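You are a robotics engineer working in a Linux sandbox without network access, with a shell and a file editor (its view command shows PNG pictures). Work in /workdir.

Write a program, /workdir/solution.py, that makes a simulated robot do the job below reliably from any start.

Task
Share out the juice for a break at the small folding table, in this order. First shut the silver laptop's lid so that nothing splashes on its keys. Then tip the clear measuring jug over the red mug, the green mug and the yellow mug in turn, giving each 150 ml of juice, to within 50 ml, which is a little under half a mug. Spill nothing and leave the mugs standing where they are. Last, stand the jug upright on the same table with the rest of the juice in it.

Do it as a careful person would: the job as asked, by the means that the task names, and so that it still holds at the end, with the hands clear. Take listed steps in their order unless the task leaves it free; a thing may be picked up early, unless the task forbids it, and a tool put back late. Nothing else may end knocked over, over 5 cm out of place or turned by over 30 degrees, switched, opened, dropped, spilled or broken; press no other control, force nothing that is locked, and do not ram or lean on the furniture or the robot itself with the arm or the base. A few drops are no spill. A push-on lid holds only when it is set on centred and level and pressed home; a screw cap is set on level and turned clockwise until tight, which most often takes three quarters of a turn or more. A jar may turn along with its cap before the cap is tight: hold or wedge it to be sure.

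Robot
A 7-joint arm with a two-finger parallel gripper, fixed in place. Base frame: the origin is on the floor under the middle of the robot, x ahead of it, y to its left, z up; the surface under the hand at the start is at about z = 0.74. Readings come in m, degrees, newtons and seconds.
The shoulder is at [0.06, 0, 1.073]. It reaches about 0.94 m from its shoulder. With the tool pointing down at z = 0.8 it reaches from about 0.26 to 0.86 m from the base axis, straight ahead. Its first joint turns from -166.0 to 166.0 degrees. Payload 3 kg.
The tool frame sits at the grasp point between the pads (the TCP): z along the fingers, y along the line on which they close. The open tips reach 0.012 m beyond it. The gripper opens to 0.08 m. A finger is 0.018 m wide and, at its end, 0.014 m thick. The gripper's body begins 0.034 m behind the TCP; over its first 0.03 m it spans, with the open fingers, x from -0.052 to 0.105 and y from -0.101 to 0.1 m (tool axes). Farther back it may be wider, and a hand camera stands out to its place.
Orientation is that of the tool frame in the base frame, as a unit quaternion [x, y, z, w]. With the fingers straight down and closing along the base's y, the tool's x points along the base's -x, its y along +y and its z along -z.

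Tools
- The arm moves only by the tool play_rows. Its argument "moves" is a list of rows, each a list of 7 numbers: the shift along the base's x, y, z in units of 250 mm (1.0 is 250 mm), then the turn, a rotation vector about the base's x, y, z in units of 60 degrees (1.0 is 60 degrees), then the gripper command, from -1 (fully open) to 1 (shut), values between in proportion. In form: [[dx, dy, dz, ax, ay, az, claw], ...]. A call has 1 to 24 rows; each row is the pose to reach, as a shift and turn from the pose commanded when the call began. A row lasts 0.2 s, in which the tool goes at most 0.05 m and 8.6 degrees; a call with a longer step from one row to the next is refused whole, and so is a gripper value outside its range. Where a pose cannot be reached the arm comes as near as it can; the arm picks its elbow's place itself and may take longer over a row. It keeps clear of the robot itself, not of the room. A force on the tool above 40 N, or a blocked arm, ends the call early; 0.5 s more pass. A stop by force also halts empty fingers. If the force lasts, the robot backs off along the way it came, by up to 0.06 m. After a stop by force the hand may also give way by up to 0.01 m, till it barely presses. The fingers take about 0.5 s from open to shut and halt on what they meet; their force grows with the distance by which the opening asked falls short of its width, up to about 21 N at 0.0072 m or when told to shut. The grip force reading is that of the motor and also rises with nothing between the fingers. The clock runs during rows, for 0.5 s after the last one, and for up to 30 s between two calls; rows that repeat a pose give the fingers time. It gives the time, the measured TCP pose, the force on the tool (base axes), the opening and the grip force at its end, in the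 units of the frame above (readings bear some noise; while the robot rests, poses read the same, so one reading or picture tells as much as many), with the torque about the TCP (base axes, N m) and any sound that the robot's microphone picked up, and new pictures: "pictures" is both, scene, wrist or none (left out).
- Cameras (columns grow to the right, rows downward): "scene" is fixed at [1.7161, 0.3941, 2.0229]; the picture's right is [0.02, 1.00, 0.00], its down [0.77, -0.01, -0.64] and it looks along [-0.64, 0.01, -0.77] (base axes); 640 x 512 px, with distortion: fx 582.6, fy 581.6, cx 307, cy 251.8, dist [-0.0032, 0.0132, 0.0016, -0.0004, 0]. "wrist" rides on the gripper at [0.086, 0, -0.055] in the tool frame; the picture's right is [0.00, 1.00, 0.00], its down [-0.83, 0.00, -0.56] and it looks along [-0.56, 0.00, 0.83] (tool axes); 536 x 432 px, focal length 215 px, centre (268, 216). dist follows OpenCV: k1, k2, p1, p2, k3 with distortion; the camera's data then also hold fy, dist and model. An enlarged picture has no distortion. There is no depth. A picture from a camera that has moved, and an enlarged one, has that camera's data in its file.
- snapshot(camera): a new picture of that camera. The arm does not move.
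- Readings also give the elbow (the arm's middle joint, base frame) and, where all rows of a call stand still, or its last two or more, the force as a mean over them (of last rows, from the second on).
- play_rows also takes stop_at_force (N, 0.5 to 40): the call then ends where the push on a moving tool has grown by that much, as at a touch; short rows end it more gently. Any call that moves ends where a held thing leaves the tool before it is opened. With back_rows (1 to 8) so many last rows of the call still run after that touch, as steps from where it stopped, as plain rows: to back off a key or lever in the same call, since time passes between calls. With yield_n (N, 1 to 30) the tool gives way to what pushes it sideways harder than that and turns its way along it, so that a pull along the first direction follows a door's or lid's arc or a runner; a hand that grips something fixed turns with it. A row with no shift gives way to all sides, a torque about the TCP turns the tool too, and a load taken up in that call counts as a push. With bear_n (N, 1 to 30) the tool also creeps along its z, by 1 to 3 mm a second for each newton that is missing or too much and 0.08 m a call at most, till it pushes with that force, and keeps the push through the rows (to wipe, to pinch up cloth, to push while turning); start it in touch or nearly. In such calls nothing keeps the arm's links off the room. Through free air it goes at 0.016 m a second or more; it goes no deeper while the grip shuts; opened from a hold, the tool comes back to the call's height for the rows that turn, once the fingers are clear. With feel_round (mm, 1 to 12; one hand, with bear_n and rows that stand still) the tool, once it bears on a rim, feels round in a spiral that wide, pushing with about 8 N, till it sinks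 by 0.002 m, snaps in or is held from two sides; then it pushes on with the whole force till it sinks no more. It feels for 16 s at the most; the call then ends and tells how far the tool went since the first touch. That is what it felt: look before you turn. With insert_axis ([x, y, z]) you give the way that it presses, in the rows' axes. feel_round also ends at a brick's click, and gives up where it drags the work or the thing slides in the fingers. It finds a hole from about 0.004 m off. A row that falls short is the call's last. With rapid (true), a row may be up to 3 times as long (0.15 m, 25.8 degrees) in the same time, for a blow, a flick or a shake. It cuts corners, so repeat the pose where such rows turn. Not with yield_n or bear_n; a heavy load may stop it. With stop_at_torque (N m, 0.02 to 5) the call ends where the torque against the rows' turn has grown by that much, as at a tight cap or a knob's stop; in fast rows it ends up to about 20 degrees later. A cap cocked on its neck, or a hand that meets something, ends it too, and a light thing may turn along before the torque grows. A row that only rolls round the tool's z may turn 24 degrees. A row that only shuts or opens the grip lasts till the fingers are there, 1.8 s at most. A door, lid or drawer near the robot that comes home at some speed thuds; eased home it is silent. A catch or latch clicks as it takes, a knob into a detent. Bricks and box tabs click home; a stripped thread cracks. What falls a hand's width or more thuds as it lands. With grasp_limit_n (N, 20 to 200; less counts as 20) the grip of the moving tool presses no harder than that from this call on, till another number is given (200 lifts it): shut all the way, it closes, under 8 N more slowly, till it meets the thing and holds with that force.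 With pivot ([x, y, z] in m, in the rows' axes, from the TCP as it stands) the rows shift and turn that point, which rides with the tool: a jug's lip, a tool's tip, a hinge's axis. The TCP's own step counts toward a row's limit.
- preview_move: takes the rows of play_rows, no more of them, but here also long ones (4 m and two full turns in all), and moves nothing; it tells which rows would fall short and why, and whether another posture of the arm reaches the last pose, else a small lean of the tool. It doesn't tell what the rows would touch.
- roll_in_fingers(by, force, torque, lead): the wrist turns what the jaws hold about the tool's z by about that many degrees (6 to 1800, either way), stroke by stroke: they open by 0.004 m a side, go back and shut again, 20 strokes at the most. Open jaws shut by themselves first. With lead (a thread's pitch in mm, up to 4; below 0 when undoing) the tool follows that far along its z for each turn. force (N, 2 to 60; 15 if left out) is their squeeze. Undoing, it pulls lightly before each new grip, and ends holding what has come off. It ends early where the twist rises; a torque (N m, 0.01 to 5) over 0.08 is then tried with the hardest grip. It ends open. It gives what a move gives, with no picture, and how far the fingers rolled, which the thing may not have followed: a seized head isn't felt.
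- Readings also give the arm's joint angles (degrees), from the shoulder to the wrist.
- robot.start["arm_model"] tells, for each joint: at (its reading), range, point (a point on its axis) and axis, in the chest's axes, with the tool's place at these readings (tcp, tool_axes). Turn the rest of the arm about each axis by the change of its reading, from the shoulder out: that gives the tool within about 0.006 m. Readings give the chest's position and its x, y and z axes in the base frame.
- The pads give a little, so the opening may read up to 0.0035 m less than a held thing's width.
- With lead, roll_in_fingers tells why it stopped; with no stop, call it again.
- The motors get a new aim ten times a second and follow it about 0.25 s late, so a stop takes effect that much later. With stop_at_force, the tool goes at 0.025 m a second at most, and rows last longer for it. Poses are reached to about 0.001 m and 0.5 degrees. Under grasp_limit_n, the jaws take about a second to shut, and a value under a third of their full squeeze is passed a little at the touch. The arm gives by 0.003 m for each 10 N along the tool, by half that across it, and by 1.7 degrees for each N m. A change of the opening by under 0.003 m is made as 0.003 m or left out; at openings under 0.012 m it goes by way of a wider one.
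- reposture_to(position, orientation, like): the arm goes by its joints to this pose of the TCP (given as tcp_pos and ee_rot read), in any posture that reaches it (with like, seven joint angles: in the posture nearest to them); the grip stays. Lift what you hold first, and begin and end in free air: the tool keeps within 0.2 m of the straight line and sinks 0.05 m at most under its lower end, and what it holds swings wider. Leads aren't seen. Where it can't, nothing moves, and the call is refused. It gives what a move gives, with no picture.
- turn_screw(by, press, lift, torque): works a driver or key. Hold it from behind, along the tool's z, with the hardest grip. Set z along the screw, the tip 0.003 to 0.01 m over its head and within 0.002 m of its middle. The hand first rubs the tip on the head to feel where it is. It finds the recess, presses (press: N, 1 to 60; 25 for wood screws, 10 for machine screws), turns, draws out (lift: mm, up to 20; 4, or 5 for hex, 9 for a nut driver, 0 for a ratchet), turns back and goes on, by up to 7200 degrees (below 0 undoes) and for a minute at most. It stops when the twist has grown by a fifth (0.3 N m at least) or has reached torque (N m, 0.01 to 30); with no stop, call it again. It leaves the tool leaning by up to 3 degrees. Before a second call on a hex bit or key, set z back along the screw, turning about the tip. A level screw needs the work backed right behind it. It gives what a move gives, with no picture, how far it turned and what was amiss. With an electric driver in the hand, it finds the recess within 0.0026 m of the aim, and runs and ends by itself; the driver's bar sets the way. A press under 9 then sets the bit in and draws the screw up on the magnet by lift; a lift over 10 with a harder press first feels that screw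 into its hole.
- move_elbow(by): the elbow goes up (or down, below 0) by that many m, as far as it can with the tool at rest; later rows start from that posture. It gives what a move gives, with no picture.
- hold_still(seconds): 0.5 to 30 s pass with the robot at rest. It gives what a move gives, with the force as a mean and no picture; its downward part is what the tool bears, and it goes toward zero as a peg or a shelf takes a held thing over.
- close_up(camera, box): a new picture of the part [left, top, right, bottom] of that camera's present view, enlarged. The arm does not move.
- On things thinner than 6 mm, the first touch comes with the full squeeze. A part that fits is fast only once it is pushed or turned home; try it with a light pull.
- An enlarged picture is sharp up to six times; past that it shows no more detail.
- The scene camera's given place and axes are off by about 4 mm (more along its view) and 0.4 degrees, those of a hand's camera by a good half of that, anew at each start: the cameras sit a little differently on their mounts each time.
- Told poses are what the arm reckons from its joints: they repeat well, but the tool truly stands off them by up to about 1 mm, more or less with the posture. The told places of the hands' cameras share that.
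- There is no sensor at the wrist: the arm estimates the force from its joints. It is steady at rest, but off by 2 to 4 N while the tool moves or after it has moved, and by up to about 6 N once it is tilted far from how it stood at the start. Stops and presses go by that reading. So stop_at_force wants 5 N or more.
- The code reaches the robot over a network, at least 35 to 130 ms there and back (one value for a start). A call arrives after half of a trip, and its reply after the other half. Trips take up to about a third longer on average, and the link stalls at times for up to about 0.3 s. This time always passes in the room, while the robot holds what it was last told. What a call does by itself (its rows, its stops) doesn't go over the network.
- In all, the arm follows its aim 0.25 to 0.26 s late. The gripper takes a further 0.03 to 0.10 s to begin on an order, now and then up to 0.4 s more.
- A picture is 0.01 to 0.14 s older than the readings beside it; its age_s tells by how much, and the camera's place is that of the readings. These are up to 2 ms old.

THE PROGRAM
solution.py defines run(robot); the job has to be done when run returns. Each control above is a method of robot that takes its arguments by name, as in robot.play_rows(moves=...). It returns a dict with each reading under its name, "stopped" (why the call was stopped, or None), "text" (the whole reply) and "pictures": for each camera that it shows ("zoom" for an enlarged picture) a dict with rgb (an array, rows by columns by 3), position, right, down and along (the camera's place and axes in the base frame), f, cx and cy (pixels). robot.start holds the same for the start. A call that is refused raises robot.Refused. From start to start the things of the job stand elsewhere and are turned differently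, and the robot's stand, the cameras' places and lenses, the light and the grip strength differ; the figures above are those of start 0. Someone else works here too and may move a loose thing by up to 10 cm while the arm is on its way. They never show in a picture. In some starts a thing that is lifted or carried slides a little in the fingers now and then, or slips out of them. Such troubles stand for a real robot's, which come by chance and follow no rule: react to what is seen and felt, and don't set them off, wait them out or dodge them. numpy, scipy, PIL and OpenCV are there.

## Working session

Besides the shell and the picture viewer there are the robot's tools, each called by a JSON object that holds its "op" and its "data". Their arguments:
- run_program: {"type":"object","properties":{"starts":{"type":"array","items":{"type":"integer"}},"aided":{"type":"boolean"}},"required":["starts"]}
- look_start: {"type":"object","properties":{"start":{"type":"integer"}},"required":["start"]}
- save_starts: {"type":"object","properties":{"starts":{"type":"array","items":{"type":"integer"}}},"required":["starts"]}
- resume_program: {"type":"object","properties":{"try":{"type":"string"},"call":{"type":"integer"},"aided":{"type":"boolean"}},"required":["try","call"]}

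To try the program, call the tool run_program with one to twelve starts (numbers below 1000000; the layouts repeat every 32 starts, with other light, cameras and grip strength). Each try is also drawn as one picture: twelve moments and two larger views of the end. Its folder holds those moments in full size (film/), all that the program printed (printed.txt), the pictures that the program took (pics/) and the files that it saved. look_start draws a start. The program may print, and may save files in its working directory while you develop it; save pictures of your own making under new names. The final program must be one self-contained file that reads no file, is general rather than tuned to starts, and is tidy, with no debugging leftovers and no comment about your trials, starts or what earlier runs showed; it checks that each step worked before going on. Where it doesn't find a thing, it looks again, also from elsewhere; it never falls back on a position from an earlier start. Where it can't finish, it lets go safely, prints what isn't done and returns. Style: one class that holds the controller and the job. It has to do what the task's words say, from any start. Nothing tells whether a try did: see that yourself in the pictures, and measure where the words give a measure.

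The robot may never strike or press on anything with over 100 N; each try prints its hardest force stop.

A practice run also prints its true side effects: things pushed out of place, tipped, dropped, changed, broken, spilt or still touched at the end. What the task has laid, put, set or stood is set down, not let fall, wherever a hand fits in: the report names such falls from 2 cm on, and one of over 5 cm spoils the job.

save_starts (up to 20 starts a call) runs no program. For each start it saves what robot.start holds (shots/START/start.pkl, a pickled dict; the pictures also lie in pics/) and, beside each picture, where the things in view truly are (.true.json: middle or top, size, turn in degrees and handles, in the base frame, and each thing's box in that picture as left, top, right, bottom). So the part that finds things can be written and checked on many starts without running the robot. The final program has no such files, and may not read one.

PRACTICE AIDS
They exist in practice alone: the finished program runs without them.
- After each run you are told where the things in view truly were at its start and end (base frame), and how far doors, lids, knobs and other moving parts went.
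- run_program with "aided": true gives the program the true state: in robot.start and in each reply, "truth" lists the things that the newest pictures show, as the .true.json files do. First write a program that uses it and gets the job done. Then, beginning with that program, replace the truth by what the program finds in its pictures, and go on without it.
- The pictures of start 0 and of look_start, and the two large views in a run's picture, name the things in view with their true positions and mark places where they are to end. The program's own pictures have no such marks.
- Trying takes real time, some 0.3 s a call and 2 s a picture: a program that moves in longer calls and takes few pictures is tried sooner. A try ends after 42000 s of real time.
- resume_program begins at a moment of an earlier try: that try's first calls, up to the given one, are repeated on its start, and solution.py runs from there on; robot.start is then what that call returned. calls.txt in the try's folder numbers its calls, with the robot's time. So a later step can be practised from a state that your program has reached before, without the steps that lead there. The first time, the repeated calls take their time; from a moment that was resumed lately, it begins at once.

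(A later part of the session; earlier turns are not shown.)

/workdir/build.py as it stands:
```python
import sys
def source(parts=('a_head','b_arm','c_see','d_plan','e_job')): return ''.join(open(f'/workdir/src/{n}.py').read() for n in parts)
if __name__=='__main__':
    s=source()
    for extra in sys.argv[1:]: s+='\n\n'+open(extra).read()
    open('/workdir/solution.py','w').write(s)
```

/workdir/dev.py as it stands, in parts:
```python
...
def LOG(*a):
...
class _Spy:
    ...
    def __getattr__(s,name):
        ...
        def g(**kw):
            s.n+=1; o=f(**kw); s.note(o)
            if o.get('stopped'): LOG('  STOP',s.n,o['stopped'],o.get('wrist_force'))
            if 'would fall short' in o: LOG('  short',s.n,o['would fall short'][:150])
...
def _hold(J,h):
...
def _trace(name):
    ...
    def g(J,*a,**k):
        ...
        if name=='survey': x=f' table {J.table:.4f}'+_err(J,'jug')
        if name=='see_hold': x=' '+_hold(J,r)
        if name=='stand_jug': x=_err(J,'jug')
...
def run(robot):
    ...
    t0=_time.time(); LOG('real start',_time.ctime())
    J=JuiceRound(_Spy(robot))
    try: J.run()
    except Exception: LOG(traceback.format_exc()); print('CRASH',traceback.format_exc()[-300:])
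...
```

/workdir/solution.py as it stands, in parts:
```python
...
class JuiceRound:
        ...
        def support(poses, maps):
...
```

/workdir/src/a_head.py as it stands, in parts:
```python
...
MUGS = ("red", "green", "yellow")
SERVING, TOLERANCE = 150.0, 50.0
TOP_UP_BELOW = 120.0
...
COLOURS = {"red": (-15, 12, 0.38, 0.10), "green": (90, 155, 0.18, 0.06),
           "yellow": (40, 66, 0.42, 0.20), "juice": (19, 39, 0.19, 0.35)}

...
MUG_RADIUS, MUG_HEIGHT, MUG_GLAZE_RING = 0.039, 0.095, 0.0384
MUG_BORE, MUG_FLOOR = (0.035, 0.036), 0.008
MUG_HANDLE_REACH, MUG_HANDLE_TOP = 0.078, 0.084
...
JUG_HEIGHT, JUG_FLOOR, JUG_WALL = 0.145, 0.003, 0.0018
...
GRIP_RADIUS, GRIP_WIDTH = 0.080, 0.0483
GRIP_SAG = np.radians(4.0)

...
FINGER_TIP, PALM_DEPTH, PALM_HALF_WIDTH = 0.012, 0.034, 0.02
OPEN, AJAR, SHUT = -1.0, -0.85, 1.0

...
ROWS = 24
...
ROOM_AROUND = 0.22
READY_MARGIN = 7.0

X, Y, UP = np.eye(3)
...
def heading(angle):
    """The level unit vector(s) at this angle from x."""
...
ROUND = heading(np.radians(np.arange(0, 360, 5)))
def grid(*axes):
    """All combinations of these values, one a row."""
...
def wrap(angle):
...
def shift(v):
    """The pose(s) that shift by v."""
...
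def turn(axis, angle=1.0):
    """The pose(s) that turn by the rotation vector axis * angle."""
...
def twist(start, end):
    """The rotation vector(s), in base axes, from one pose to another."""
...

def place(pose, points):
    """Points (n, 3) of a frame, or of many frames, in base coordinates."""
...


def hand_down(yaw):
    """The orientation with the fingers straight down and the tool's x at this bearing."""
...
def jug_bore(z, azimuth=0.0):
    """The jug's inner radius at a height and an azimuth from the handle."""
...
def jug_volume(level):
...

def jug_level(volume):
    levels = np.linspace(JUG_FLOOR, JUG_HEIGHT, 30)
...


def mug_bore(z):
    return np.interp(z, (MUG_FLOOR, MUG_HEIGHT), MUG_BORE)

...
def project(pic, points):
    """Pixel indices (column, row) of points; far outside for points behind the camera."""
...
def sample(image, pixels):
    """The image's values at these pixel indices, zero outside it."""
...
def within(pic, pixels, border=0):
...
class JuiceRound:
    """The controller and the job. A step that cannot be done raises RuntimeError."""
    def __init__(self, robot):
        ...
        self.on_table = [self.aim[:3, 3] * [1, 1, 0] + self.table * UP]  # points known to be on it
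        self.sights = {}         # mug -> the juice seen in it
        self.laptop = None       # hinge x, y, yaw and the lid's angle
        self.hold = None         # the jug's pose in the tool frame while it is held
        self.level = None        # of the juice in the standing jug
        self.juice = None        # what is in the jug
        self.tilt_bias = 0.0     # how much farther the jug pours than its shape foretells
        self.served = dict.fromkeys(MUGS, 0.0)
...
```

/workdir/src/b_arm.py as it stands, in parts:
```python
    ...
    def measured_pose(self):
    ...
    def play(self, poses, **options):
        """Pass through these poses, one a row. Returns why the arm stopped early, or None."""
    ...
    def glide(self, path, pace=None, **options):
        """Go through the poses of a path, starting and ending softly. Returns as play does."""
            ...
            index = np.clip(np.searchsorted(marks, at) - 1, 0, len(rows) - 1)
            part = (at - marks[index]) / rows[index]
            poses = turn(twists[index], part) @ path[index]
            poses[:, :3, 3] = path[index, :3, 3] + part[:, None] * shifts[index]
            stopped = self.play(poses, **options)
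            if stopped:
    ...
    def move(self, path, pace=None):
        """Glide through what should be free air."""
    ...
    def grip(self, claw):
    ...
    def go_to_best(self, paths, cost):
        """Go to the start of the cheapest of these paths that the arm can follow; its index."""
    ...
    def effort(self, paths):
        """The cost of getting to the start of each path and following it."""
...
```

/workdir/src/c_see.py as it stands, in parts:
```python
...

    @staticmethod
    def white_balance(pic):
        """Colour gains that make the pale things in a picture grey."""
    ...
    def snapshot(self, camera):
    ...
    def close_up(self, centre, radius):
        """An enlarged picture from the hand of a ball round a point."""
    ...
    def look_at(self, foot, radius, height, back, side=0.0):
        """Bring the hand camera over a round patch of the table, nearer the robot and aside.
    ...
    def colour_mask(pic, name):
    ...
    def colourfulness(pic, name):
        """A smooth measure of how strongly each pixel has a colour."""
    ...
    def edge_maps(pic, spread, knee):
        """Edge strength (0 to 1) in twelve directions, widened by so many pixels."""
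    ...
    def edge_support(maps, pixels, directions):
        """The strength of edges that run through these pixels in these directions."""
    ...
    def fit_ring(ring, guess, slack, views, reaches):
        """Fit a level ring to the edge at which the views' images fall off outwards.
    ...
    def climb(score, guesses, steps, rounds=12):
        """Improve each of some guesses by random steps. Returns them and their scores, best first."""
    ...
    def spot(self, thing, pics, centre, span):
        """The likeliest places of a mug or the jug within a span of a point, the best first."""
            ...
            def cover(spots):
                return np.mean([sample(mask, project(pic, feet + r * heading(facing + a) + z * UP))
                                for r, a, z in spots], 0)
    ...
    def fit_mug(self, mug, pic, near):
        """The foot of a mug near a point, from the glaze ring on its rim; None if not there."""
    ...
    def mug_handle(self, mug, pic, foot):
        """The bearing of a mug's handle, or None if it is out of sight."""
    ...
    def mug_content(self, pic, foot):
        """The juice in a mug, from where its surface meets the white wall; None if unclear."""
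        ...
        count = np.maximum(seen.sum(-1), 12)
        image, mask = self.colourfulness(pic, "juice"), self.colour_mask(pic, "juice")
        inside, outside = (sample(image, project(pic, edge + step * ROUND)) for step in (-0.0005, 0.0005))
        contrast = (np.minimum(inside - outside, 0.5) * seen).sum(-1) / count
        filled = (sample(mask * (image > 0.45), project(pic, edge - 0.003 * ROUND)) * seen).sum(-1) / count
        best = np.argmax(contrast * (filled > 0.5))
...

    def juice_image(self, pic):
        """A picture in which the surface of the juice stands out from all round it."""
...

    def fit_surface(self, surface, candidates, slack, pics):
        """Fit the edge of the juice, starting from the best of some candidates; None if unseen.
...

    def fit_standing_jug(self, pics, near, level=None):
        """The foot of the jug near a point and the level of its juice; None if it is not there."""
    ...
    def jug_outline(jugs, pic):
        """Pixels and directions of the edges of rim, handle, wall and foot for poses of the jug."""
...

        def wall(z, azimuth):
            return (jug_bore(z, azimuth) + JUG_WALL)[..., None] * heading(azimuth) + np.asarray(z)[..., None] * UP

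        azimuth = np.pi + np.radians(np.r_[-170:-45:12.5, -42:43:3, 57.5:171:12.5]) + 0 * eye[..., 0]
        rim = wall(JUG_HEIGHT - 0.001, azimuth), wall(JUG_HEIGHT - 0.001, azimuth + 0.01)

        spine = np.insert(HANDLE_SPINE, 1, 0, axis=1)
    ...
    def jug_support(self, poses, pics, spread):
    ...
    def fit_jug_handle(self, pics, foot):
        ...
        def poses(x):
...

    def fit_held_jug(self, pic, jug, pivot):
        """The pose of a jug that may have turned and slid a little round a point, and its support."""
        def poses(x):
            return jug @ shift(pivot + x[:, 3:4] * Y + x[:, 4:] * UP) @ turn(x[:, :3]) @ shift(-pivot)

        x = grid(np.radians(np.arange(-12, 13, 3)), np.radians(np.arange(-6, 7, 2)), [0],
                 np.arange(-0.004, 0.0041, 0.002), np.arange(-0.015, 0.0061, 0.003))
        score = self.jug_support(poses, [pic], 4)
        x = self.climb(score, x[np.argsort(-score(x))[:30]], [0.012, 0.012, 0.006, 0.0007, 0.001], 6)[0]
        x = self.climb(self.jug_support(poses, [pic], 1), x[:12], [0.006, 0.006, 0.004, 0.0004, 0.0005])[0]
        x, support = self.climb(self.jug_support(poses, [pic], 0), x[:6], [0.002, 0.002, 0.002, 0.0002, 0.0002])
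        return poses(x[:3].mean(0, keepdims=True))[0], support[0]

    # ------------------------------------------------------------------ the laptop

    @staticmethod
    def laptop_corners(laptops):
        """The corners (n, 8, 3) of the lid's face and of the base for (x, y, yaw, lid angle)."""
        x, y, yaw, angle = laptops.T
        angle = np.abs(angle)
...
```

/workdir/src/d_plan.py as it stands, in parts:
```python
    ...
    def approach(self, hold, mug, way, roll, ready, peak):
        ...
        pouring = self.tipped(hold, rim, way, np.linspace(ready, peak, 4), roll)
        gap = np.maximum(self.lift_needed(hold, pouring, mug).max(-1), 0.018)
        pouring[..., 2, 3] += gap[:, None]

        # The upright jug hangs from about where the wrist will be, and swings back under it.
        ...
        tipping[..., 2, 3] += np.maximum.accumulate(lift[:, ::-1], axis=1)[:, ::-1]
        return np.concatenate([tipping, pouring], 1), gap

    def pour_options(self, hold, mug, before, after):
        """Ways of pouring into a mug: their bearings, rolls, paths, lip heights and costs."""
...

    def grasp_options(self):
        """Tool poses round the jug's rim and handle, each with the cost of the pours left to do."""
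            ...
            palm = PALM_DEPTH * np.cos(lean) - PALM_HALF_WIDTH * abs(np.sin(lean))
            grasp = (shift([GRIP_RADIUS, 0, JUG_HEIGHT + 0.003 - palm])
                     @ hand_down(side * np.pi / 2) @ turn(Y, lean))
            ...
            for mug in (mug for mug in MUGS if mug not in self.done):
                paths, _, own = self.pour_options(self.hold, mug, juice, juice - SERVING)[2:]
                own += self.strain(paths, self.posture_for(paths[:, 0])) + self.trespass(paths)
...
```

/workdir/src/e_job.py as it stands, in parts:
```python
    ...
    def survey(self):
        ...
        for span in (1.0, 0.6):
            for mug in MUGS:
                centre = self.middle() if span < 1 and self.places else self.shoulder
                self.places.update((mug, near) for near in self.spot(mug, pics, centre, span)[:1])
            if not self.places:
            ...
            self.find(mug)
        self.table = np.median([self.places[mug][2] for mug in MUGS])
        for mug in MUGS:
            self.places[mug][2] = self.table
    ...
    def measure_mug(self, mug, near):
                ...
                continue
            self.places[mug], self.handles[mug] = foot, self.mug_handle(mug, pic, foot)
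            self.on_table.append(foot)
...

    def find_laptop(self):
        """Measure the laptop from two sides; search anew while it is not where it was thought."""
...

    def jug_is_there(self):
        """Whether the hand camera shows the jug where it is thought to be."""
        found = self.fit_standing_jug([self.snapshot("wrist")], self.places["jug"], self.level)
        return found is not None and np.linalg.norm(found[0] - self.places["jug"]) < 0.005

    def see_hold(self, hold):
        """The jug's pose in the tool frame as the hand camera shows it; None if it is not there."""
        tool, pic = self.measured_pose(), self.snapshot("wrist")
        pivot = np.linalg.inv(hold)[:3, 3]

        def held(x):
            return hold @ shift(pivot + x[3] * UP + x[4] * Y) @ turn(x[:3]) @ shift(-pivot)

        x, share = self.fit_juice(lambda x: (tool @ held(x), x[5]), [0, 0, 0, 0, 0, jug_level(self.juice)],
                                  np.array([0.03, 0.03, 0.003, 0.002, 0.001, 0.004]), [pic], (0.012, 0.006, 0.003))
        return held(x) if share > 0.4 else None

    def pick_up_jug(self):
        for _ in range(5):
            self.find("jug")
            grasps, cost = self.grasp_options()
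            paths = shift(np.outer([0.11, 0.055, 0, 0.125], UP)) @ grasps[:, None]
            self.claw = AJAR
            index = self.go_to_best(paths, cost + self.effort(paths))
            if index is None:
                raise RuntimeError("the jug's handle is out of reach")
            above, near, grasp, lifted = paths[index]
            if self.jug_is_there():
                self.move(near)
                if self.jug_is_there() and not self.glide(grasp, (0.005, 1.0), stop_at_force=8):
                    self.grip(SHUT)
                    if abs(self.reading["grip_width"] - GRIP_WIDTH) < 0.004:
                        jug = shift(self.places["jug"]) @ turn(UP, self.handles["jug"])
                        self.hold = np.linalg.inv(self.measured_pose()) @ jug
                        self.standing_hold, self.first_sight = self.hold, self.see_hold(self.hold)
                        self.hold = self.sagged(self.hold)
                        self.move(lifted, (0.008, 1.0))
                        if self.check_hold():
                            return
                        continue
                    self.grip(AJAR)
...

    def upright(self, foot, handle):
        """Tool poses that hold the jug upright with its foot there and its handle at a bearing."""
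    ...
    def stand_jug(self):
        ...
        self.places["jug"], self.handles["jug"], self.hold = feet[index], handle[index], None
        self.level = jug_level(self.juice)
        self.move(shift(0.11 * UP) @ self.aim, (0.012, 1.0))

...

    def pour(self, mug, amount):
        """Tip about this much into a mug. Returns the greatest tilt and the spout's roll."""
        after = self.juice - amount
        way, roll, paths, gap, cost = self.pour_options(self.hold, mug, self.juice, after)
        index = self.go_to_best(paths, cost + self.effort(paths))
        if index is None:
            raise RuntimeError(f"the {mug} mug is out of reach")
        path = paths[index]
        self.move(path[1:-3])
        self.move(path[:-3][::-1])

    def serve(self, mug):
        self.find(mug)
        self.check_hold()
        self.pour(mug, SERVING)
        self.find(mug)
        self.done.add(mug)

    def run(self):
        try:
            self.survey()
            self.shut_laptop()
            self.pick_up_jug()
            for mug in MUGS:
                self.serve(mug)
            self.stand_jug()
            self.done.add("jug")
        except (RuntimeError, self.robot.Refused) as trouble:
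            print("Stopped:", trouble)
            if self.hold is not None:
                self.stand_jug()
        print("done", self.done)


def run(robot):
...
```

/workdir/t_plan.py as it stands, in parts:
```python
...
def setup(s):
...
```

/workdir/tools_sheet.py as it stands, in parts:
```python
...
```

View /workdir/v/a.png

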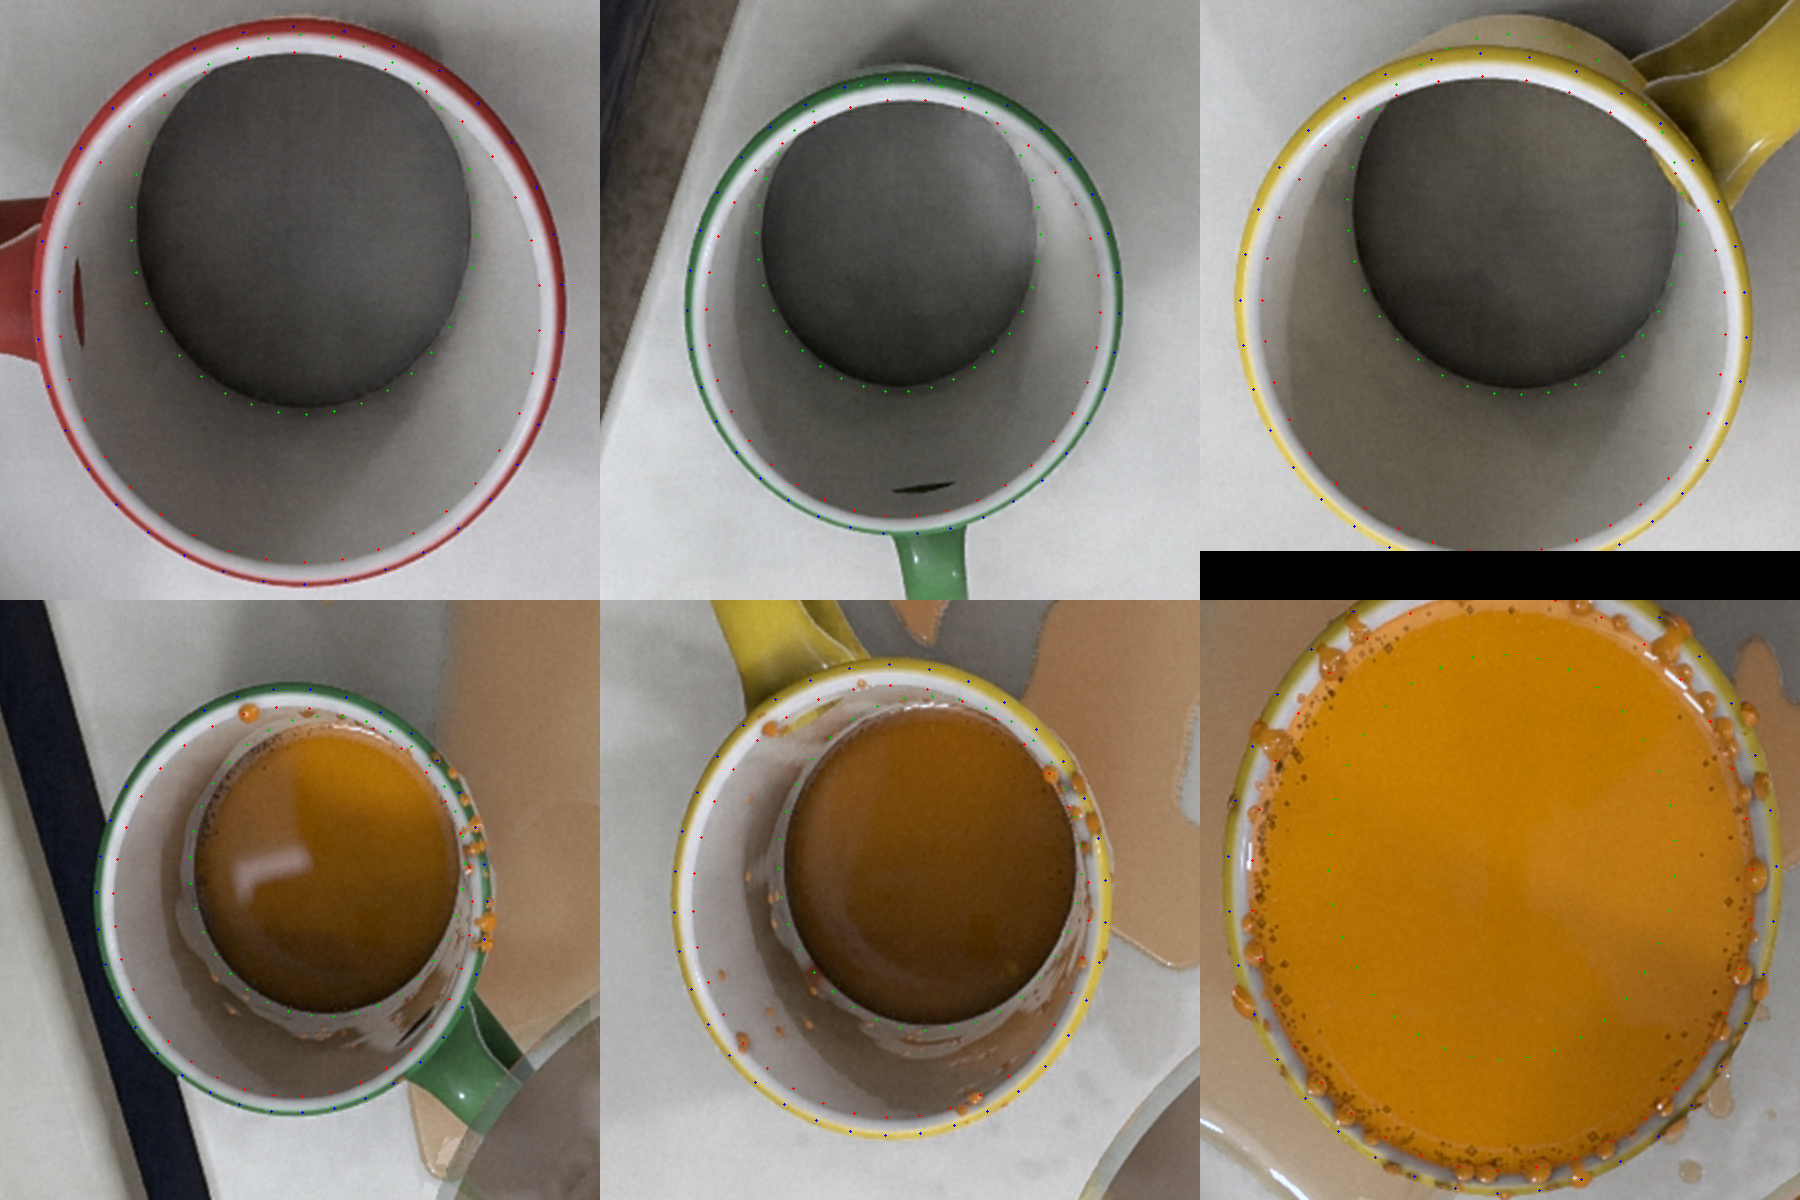

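```bash
cd /workdir; python - <<'EOF'
p='src/a_head.py'; s=open(p).read()
s=s.replace('(0.035, 0.036), 0.008','(0.0338, 0.036), 0.008')
s=s.replace('"juice": (19, 39, 0.19, 0.35)}','"juice": (19, 39, 0.19, 0.35),\n           "juice in a mug": (17, 42, 0.5, 0.06)}')
open(p,'w').write(s)
p='src/c_see.py'; s=open(p).read()
s=s.replace('''self.colourfulness(pic, "juice"), self.colour_mask(pic, "juice")
        inside''','''self.colourfulness(pic, "juice"), self.colour_mask(pic, "juice in a mug")
        inside''').replace('sample(mask * (image > 0.45), project','sample(mask, project')
s=s.replace('''        def wall(z, azimuth):
            return (jug_bore(z, azimuth) + JUG_WALL)[..., None] * heading(azimuth) + np.asarray(z)[..., None] * UP

        azimuth = np.pi + np.radians(np.r_[-170:-45:12.5, -42:43:3, 57.5:171:12.5]) + 0 * eye[..., 0]
        rim = wall(JUG_HEIGHT - 0.001, azimuth), wall(JUG_HEIGHT - 0.001, azimuth + 0.01)
''','''        def wall(z, azimuth, depth=JUG_WALL):
            return (jug_bore(z, azimuth) + depth)[..., None] * heading(azimuth) + np.asarray(z)[..., None] * UP

        azimuth = np.pi + np.radians(np.r_[-170:-45:8, -42:43:3, 50:171:8]) + 0 * eye[..., 0]
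        rim = [wall(JUG_HEIGHT, azimuth + step, JUG_WALL / 2) for step in (0, 0.01)]
''')
a=s.index('        x = grid(np.radians(np.arange(-12'); b=s.index('    # ------------------------------------------------------------------ the laptop')
s=s[:a]+'''        x = grid(np.radians(np.arange(-12, 13, 3)), np.radians(np.arange(-6, 7, 2)), [0],
                 np.arange(-0.004, 0.0041, 0.002), np.arange(-0.015, 0.0061, 0.003))
        likely = np.array([0.07, 0.07, 0.03, 0.004, 0.008])
        for spread, step, keep in ((3, 0.12, 24), (1, 0.06, 10), (0, 0.03, 6)):
            def score(x, support=self.jug_support(poses, [pic], spread)):
                return support(x) - 0.01 * np.log1p((x / likely) ** 2).sum(-1)

            x, scores = self.climb(score, x[np.argsort(-score(x))[:keep]], step * likely, 8)
        return poses(x[:3].mean(0, keepdims=True))[0], scores[0]

'''+s[b:]
open(p,'w').write(s)
EOF
python t5.py; python t8.py;  python t5.py >/dev/null
```

```text
(38,) [ 1.  -0.6  0. ] (np.float64(0.077), 605)  0.0
(41,) [1.  0.8 0. ] (np.float64(0.0748), 585)  0.0
(57,) [0.4 0.4 0. ] (np.float64(0.0758), 594)  0.0
(38, 41) [ 1.4 -0.4  0. ] (np.float64(0.0764), 599) [-0.  -0.7  0. ] 0.9 lead 0.163 4.5
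(64, 67) [ 1.5 -0.3  0. ] (np.float64(0.0763), 598) [ 0.8 -0.   0. ] 0.4 lead 0.175 4.0
(110, 113) [ 1.3 -0.6  0. ] (np.float64(0.0771), 605) [ 0.5 -0.6  0. ] 0.4 lead 0.182 4.4
(121, 124) [ 1.7 -0.6  0. ] (np.float64(0.0752), 588) [1.5 0.2 0. ] -0.5 lead 0.205 4.2
(127,) [ 1.2 -0.1  0. ] (np.float64(0.0774), 608)  0.0
(129,) [ 0.8 -0.4  0. ] (np.float64(0.0781), 614)  0.0
132 rot [-1.72 -0.96 -0.1 ] shift [-0.   4.6 -3.5] 0.388 None 2.9
134 rot [-0.69 -3.08 -0.21] shift [ 0.   3.  -3.8] 0.435 None 2.7
138 rot [-0.46 -3.11 -0.2 ] shift [-0.   3.2 -3.5] 0.446 None 2.6
149 rot [ 0.49 -3.54 -0.34] shift [ 0.   1.8 -2.4] 0.412 None 2.8
160 rot [ 0.05 -3.44 -0.12] shift [ 0.   1.1 -1.5] 0.432 None 2.8
[-0.0010313   0.0003527  -0.00637557]
red [ 0.9 -1.3  0.2] 0.0
green [0.9 0.2 0.4] 0.0
yellow [-0.7 -1.2 -0.3] 0.0
green [1.1 0.9 0.2] 0.0
yellow [-0.5 -0.1 -0.7] 0.0
yellow [-0.9 -0.4 -0.1] 257.6753083117555
```

View /workdir/v/a.png

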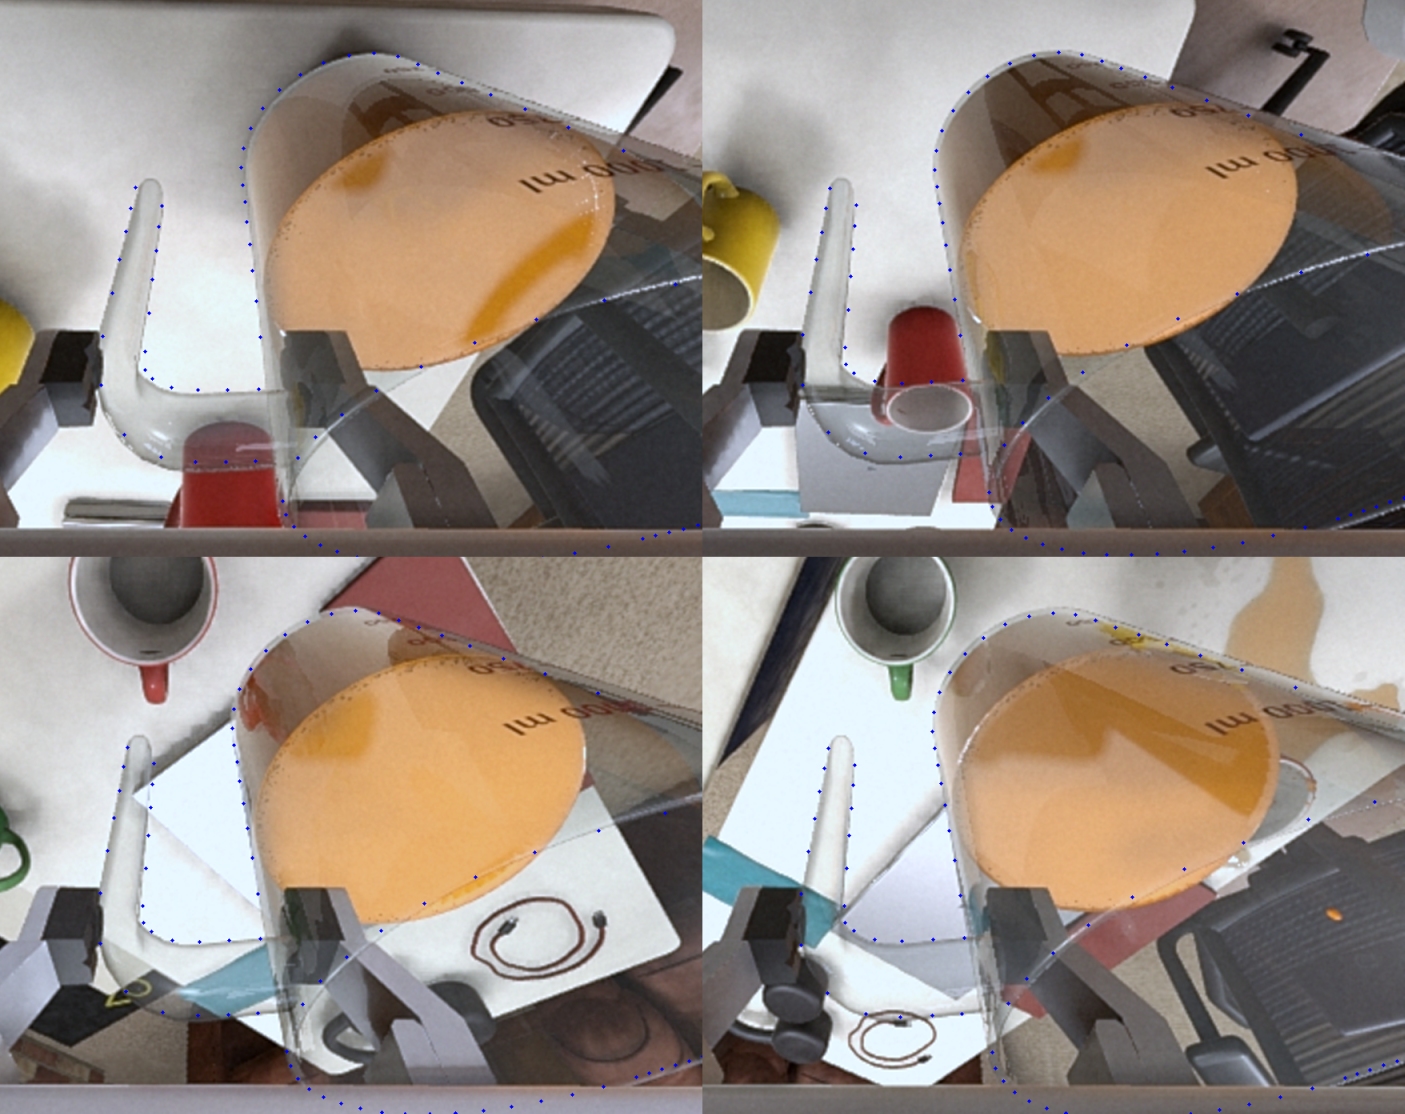

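```bash
cd /workdir; python - <<'EOF'
p='src/c_see.py'; s=open(p).read()
a=s.index('    def fit_held_jug'); b=s.index('    # ------------------------------------------------------------------ the laptop')
s=s[:a]+'''    def fit_held_jug(self, pic, jug, pivot):
        """The pose of a jug that may have turned and slid a little round a point, and its support."""
        def poses(x):
            return jug @ shift(pivot + x[:, 3:]) @ turn(x[:, :3]) @ shift(-pivot)

        pixels = self.jug_outline(jug[None], pic)[0][0]
        seen = within(pic, pixels, 15) & (pixels[:, 1] < project(self.hand_camera, PALM_EDGE)[1] - 15)
        x = grid(np.radians(np.arange(-12, 13, 3)), np.radians(np.arange(-6, 7, 2)), [0], [0],
                 np.arange(-0.004, 0.0041, 0.002), np.arange(-0.015, 0.0061, 0.003))
        likely = np.array([0.07, 0.07, 0.03, 0.002, 0.004, 0.008])
        for spread, step, keep in ((3, 0.12, 24), (1, 0.06, 12), (0, 0.03, 8)):
            def score(x, maps=self.edge_maps(pic, spread, 0.004)):
                return (self.edge_support(maps, *self.jug_outline(poses(x), pic))[:, seen].mean(-1)
                        - 0.02 * np.log1p((x / likely) ** 2).sum(-1))

            x, scores = self.climb(score, x[np.argsort(-score(x))[:keep]], step * likely, 10)
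        return poses(x[:3].mean(0, keepdims=True))[0], scores[0]

'''+s[b:]
open(p,'w').write(s)
p='src/a_head.py'; s=open(p).read()
s=s.replace('''OPEN, AJAR, SHUT''','''PALM_EDGE = np.array([0.02, 0, -0.036])  # hides all that lies behind it from the hand camera
OPEN, AJAR, SHUT''')
open(p,'w').write(s)
EOF
python -c "
from t4 import *
J=setup(0); print(project(J.hand_camera,np.array([[.02,0,-.034],[.02,0,-.036],[.03,0,-.036],[.03,0,-.038],[.02,0,-.032]])))"
python t5.py | tail -5
```

```text
[[270.68739121 365.46854823]
 [270.78279929 373.8663509 ]
 [271.13786159 357.12062742]
 [271.26146334 366.44696004]
 [270.59709656 357.52082972]]
132 rot [ 0.08 -0.32 -0.13] shift [0.3 0.3 0.4] 0.726 (np.float64(0.0789), 621) 2.7
134 rot [ 0.64 -2.73 -0.26] shift [ 0.9  2.1 -2.2] 0.712 None 2.9
138 rot [ 1.05 -3.54  0.03] shift [-0.3 -0.3 -0.7] 0.678 None 2.9
149 rot [ 0.53 -3.52 -0.28] shift [-0.   1.5 -1.6] 0.672 None 3.1
160 rot [ 0.8  -2.96  0.13] shift [ 0.   0.2 -0.7] 0.697 None 3.0
```

View /workdir/v/a.png

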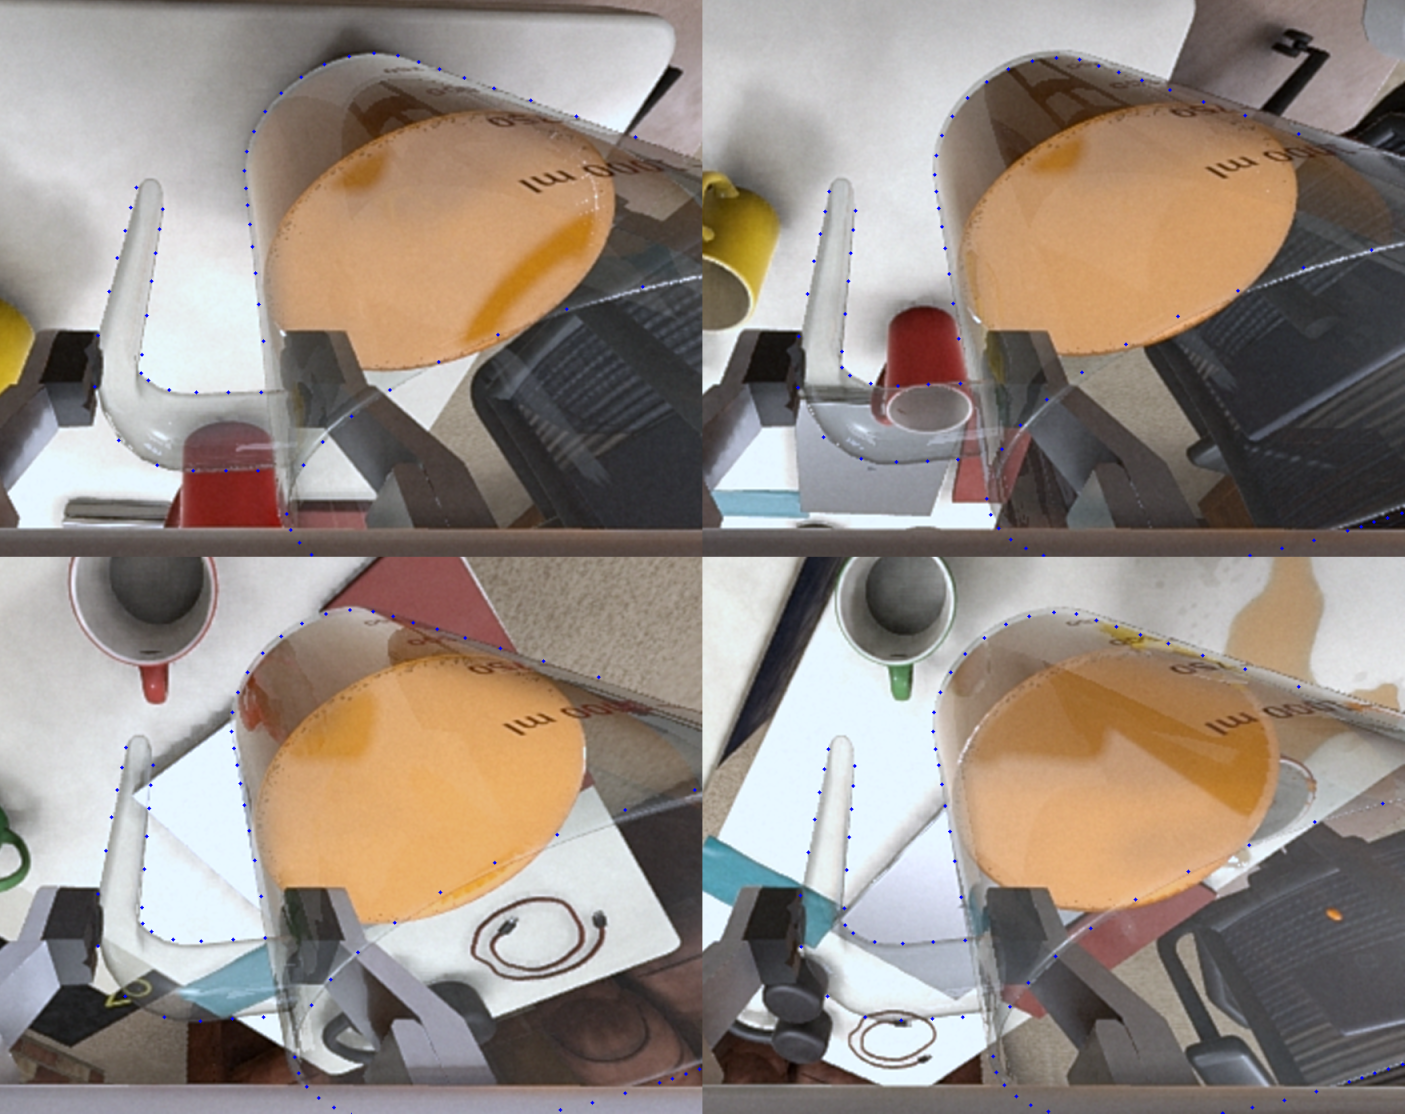

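```bash
cd /workdir; python - <<'EOF'
p='src/c_see.py'; s=open(p).read()
a=s.index('    def fit_surface'); b=s.index('    @staticmethod\n    def jug_outline')
s=s[:a]+'''    def fit_standing_jug(self, pics, near):
        """The foot of the jug near a point and the level of its juice; None if it is not there."""
        def ring(x, more=0.0):
            return (x + self.table * UP)[..., None, :] + (jug_bore(x[..., 2]) + more)[..., None, None] * ROUND

        steps = np.arange(-0.032, 0.033, 0.004)
        surfaces = grid(near[0] + steps, near[1] + steps, np.arange(0.008, 0.125, 0.006))
        views, score = [], 0
        for pic in pics:
            mask = cv2.GaussianBlur(self.colour_mask(pic, "juice"), (0, 0), 1.0)
            image = np.clip(self.colourfulness(pic, "juice"), 0, 0.7) * (0.5 + 0.5 * mask)
            inside, outside = (sample(image, project(pic, ring(surfaces, more)[:, ::3]))
                               for more in (-0.003, 0.003))
            score = score + np.clip(inside - outside, -0.1, 0.2).mean(-1) / len(pics)
            views.append((pic, image))
        if score.max() < 0.05:
            return None
        x, share = self.fit_ring(ring, surfaces[score.argmax()], np.full(3, 0.01), views, (0.005, 0.002))
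        return (np.r_[x[:2], self.table], x[2]) if share > 0.4 else None

'''+s[b:]
a=s.index('    def juice_image'); b=s.index('    def fit_standing_jug')
s=s[:a]+s[b:]
open(p,'w').write(s)

p='src/d_plan.py'; s=open(p).read()
s=s.replace('''        gap = np.maximum(self.lift_needed(hold, pouring, mug).max(-1), 0.018)
        pouring[..., 2, 3] += gap[:, None]
''','''        gaps = np.maximum(self.lift_needed(hold, pouring, mug), LEAST_DROP)
        pouring[..., 2, 3] += gaps
        gap = gaps[:, 0]
''').replace('''        return np.concatenate([tipping, pouring], 1), gap
''','''        return np.concatenate([tipping, pouring], 1), gaps
''')
a=s.index('    def pour_options'); b=s.index('    def grasp_options')
s=s[:a]+'''    def pour_options(self, hold, mug, ready, peak):
        """Ways of pouring into a mug: their bearings, rolls, paths, lip heights and costs."""
        way, roll = grid(np.radians(np.arange(0, 360, 15)), np.radians([0, -7, 7, -14, 14])).T
        paths, gaps = self.approach(hold, mug, way, roll, ready, peak + 1)
        drop = gaps[:, 1:].mean(-1)
        cost = 1.5 * (roll / np.radians(7)) ** 2 + 150 * (drop - LEAST_DROP)
        return way, roll, paths, gaps, np.where(drop < 0.07, cost, np.inf)

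    def tilts_for(self, juice, amount, roll=0.0):
        """The tilt just short of pouring, and the one that pours this much."""
        return (self.brim_tilt(juice, roll) + min(self.tilt_bias - TILT_BIAS, 1.0) - READY_MARGIN,
                self.brim_tilt(juice - amount, roll) + self.tilt_bias)

'''+s[b:]
s=s.replace('self.pour_options(self.hold, mug, juice, juice - SERVING)[2:]','self.pour_options(self.hold, mug, *self.tilts_for(juice, SERVING))[2:]')
s=s.replace('JUG_HEIGHT + 0.003 - palm','JUG_HEIGHT + 0.004 - palm')
open(p,'w').write(s)

p='src/a_head.py'; s=open(p).read()
s=s.replace('READY_MARGIN = 7.0\n','''
# Pouring: how far short of the brim the jug is tipped on its way in, how far past the brim it
# has to go for a brief pour (degrees), and the least height of its lip over the mug.
READY_MARGIN, TILT_BIAS, LEAST_DROP = 7.0, 1.0, 0.018
''').replace('GRIP_SAG = np.radians(4.0)','GRIP_SAG = np.radians(3.2)').replace('self.tilt_bias = 0.0     # how much farther the jug pours than its shape foretells','self.tilt_bias = TILT_BIAS')
s=s.replace('''        self.level = None        # of the juice in the standing jug
''','').replace('''        self.sights = {}         # mug -> the juice seen in it
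''','')
a=s.index('def jug_level'); b=s.index('def mug_bore'); s=s[:a]+s[b:]
open(p,'w').write(s)

p='src/e_job.py'; s=open(p).read()
s=s.replace('''        self.table = np.median([self.places[mug][2] for mug in MUGS])
''','''        self.table = np.median([foot[2] for foot in self.on_table[1:]])
''').replace('''        for mug in MUGS:
            self.places[mug][2] = self.table
''','''        for foot in self.places.values():
            foot[2] = self.table
''')
a=s.index('            self.places[mug], self.handles[mug] = foot'); b=s.index('    def find_laptop')
s=s[:a]+'''            handle, content = self.mug_handle(mug, pic, foot), self.mug_content(pic, foot)
            if handle is not None or np.linalg.norm(foot - self.places.get(mug, 0)) > 0.008:
                self.handles[mug] = handle
            self.places[mug] = near = np.r_[foot[:2], self.table]
            self.on_table.append(foot)
            if content is not None:
                self.served[mug] = content
                return True
        return False

    def measure_jug(self, near):
        """Look at the jug, at or near a point, from several sides. Returns whether it was there."""
        pics = []
        for back, side in ((0.05, 0.08), (0.05, -0.08), (0.12, 0.0), (0.0, 0.0), (0.0, 0.11), (0.0, -0.11)):
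            if not self.look_at(near, 0.1, 0.36, back, side):
                continue
            pic = self.close_up(near + 0.08 * UP, 0.13)
            found = self.fit_standing_jug([pic], near)
            if found is None:
                others = self.spot("jug", [self.snapshot("wrist")], near, 0.15)
                if not len(others):
                    return False
                near, pics = others[0], []
                continue
            pics = [*pics[-2:], pic] if np.linalg.norm(found[0] - near) < 0.008 else [pic]
            near = found[0]
            found = self.fit_standing_jug(pics, near) if len(pics) > 1 else None
            if found:
                self.places["jug"], self.handles["jug"], lead = self.fit_jug_handle(pics, found[0])
                self.juice = jug_volume(found[1])
                if lead > 0.05:
                    self.on_table.append(self.places["jug"])
                    return True
        return False

'''+s[b:]
a=s.index('    def jug_is_there'); b=s.index('    def upright')
s=s[:a]+'''    def jug_is_there(self):
        """Whether the hand camera shows the jug where it is thought to be."""
        found = self.fit_standing_jug([self.snapshot("wrist")], self.places["jug"])
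        if found is None or np.linalg.norm(found[0] - self.places["jug"]) > 0.005:
            return False
        self.juice = (self.juice + jug_volume(found[1])) / 2
        return True

    def pick_up_jug(self):
        for _ in range(5):
            self.find("jug")
            grasps, cost = self.grasp_options()
            paths = shift(np.outer([0.11, 0.055, 0, 0.125], UP)) @ grasps[:, None]
            self.claw = AJAR
            index = self.go_to_best(paths, cost + self.effort(paths))
            if index is None:
                raise RuntimeError("the jug's handle is out of reach")
            above, near, grasp, lifted = paths[index]
            if self.jug_is_there():
                self.move(near)
                if self.jug_is_there() and not self.glide(grasp, (0.005, 1.0), stop_at_force=8):
                    self.grip(SHUT)
                    if abs(self.reading["grip_width"] - GRIP_WIDTH) < 0.004:
                        jug = shift(self.places["jug"]) @ turn(UP, self.handles["jug"])
                        self.hold = self.sagged(np.linalg.inv(self.measured_pose()) @ jug)
                        self.move(lifted, (0.008, 1.0))
                        if self.check_hold():
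                            return
                        continue
                    self.grip(AJAR)
                self.move(above)
        raise RuntimeError("the jug could not be picked up")

    def check_hold(self):
        """Measure how the jug hangs in the fingers. Returns whether it is held well enough to pour."""
        tool = self.measured_pose()
        jug, support = self.fit_held_jug(self.snapshot("wrist"), tool @ self.hold, np.linalg.inv(self.hold)[:3, 3])
        if support > 0.4:
            seen = np.linalg.inv(tool) @ jug
            slid = np.linalg.norm(place(seen, self.jug_skin) - place(self.hold, self.jug_skin), axis=-1).max()
            self.hold = seen if slid > 0.005 else between(self.hold, seen, 0.4)
        return abs(self.reading["grip_width"] - GRIP_WIDTH) < 0.004

'''+s[b:]
s=s.replace('''        self.level = jug_level(self.juice)
''','')
a=s.index('    def pour(self'); b=s.index('    def run(self)')
s=s[:a]+'''    def pour(self, mug, amount):
        """Tip about this much into a mug. Returns the greatest tilt and the spout's roll."""
        ready, peak = self.tilts_for(self.juice, amount)
        way, roll, paths, gaps, cost = self.pour_options(self.hold, mug, ready, peak)
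        index = self.go_to_best(paths, cost + self.effort(paths))
        if index is None:
            raise RuntimeError(f"the {mug} mug is out of reach")
        way_in = paths[index, :-3]
        top = self.tilts_for(self.juice, amount, roll[index])[1]
        tilts = ready + (top - ready) * POUR_PROFILE
        gap = np.interp(tilts, np.linspace(ready, peak + 1, 4), gaps[index])
        rows = self.tipped(self.hold, self.places[mug] + (MUG_HEIGHT + gap[:, None]) * UP,
                           way[index], tilts, roll[index])
        self.move(way_in[1:])
        self.play(rows)
        self.play(rows[[-1] * 3])
        self.move(way_in[::-1])
        return top, roll[index]

    def serve(self, mug):
        self.find(mug)
        for _ in range(4):
            before = self.served[mug]
            if before >= TOP_UP_BELOW:
                break
            self.check_hold()
            tilt, roll = self.pour(mug, SERVING - before)
            self.find(mug)
            self.juice -= self.served[mug] - before
            self.tilt_bias = tilt - self.brim_tilt(self.juice, roll)
        if abs(self.served[mug] - SERVING) <= TOLERANCE:
            self.done.add(mug)

'''+s[b:]
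open(p,'w').write(s)
p='src/a_head.py'; s=open(p).read()
s=s.replace('''def place(pose, points):''','''def between(start, end, part):
    """The pose(s) that lie this part of the way from one pose to another."""
    pose = turn(twist(start, end), part) @ start
    pose[..., :3, 3] = start[..., :3, 3] + np.asarray(part)[..., None] * (end - start)[..., :3, 3]
    return pose


def place(pose, points):''')
s=s.replace('''READY_MARGIN, TILT_BIAS, LEAST_DROP = 7.0, 1.0, 0.018
''','''READY_MARGIN, TILT_BIAS, LEAST_DROP = 7.0, 1.0, 0.018
# The share of the pour's tilt in each row: up steadily, a short hold, and briskly back.
POUR_PROFILE = np.interp(np.arange(1, ROWS + 1), [0, 1, 11, 13, 19, 20, 22, 23],
                         [0, 0.05, 0.92, 1, 1, 0.8, 0.15, 0])
''')
open(p,'w').write(s)
p='src/b_arm.py'; s=open(p).read()
s=s.replace('''            part = (at - marks[index]) / rows[index]
            poses = turn(twists[index], part) @ path[index]
            poses[:, :3, 3] = path[index, :3, 3] + part[:, None] * shifts[index]
''','''            poses = between(path[index], path[index + 1], (at - marks[index]) / rows[index])
''')
open(p,'w').write(s)
p='dev.py'; s=open(p).read()
s=s.replace('''        if name=='see_hold': x=' '+_hold(J,r)''','''        if name=='check_hold': x=' '+_hold(J,J.hold)+f" w {J.reading['grip_width']}"
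        if name=='fit_held_jug': x=' '+_hold(J,np.linalg.inv(J.measured_pose())@r[0])
        if name=='jug_is_there': x=f' juice {J.juice:.0f}'
        if name=='serve': x=f' served {J.served} juice {J.juice:.0f} bias {J.tilt_bias:.2f}'
        if name=='pour': x=f' juice {J.juice:.0f} bias {J.tilt_bias:.2f} real {_time.ctime()[11:19]}\'''').replace('see_hold','check_hold fit_held_jug').replace(' go_to_best fit_juice','')
s=s.replace('''    J=JuiceRound(_Spy(robot))
''','''    J=JuiceRound(_Spy(robot)); LOG('mount',J.mount_error.round(4),'gains',J.gains)
''')
s=s.replace('''            if o.get('stopped')''','''            if name=='play_rows' and len(kw['moves'])==24 and 'jug' in s.T and s.T['jug'][2]['tilt']>25: LOG('  tilted',s.n,s.clock,s.T['jug'][2]['tilt'],o['wrist_force'],o['grip_width'])
            if o.get('stopped')''')
open(p,'w').write(s)
EOF
python build.py dev.py; python - <<'EOF'
from t4 import *
J=setup(0)
for n,m in((7,'red'),(10,'green'),(13,'yellow'),(137,'red'),(148,'green'),(159,'yellow'),(145,'red'),(156,'green'),(167,'yellow')):
    p=pic(J,'010_start0',n); f=J.fit_mug(m,p,J.places[m]); h=J.mug_handle(m,p,f); print(m,h and np.degrees(wrap(h-J.handles[m])))
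o=J.pour_options
J.hold=J.sagged(np.linalg.inv(shift([.08,0,.115])@hand_down(np.pi/2)))
r=J.tilts_for(610,150); print(r); way,roll,paths,gaps,cost=J.pour_options(J.hold,'red',*r); print(gaps[cost.argmin()])
print(J.tipped(J.hold,J.places['red']+np.ones(24)[:,None]*UP,way[0],np.arange(24.),roll[0]).shape)
EOF
```

```text
red 1.0000000000000395
green 2.9999999999999916
yellow -0.9999999999999887
red None
green 0.0
yellow -0.9999999999999887
red 1.0000000000000395
green None
yellow -0.9999999999999887
(np.float64(37.72945033400074), np.float64(52.30218081788206))
[0.03698351 0.02906988 0.02550777 0.02179385]
(24, 4, 4)
```

{"op": "run_program", "data": {"starts": [0,1], "aided": true}}

```text
start 0: the program ran to its end; ended at 241 s after 123 calls; force stops 0; side effects: none; picture: runs/011_start0/film.png
truly, at the start (base frame, m): laptop lid middle [0.802, 0.505, 0.822], turned to 37.5 degrees (shut 0.0, open 125.0); measuring jug middle [0.268, 0.558, 0.812], turned -89.0 degrees; mug middle [0.542, 0.523, 0.787], turned -43.0 degrees; mug middle [0.566, 0.245, 0.787], turned 33.0 degrees; mug middle [0.373, 0.362, 0.787], turned 178.0 degrees; small folding table top [0.74, 0.44, 0.74], turned -180.0 degrees
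truly, at the end (base frame, m): laptop lid middle [0.8, 0.479, 0.757], turned to -0.0 degrees (shut 0.0, open 125.0); measuring jug middle [0.266, 0.561, 0.812], turned -166.0 degrees; mug middle [0.544, 0.524, 0.787], turned -42.0 degrees; mug middle [0.57, 0.245, 0.787], turned 33.0 degrees; mug middle [0.373, 0.362, 0.787], turned 178.0 degrees; small folding table top [0.74, 0.44, 0.74], turned -180.0 degrees; far studio speaker middle [-0.13, 0.64, 1.025], turned 150.0 degrees
truly, parts that move: laptop lid turns from 0 (shut) to 125 (open) degrees: 37.5 at the start, -0 to 37.5 on the way, -0 at the end
done {'red', 'yellow', 'laptop', 'green', 'jug'}

start 1: the program ran to its end; ended at 256 s after 126 calls; force stops 0; side effects: none; picture: runs/011_start1/film.png
truly, at the start (base frame, m): laptop lid middle [0.852, 0.455, 0.822], turned to 37.5 degrees (shut 0.0, open 125.0); measuring jug middle [0.383, 0.551, 0.812], turned -7.0 degrees; mug middle [0.607, 0.548, 0.787], turned -106.0 degrees; mug middle [0.51, 0.333, 0.787], turned 115.0 degrees; mug middle [0.323, 0.36, 0.787], turned -4.0 degrees; small folding table top [0.79, 0.39, 0.74], turned -180.0 degrees
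truly, at the end (base frame, m): laptop lid middle [0.85, 0.43, 0.757], turned to -0.0 degrees (shut 0.0, open 125.0); measuring jug middle [0.379, 0.526, 0.812], turned -75.0 degrees; mug middle [0.605, 0.549, 0.787], turned -106.0 degrees; mug middle [0.508, 0.334, 0.787], turned 115.0 degrees; mug middle [0.323, 0.36, 0.787], turned -4.0 degrees; small folding table top [0.79, 0.39, 0.74], turned -180.0 degrees
truly, parts that move: laptop lid turns from 0 (shut) to 125 (open) degrees: 37.5 at the start, -0 to 37.5 on the way, -0 at the end
done {'yellow', 'red', 'jug', 'green', 'laptop'}
```

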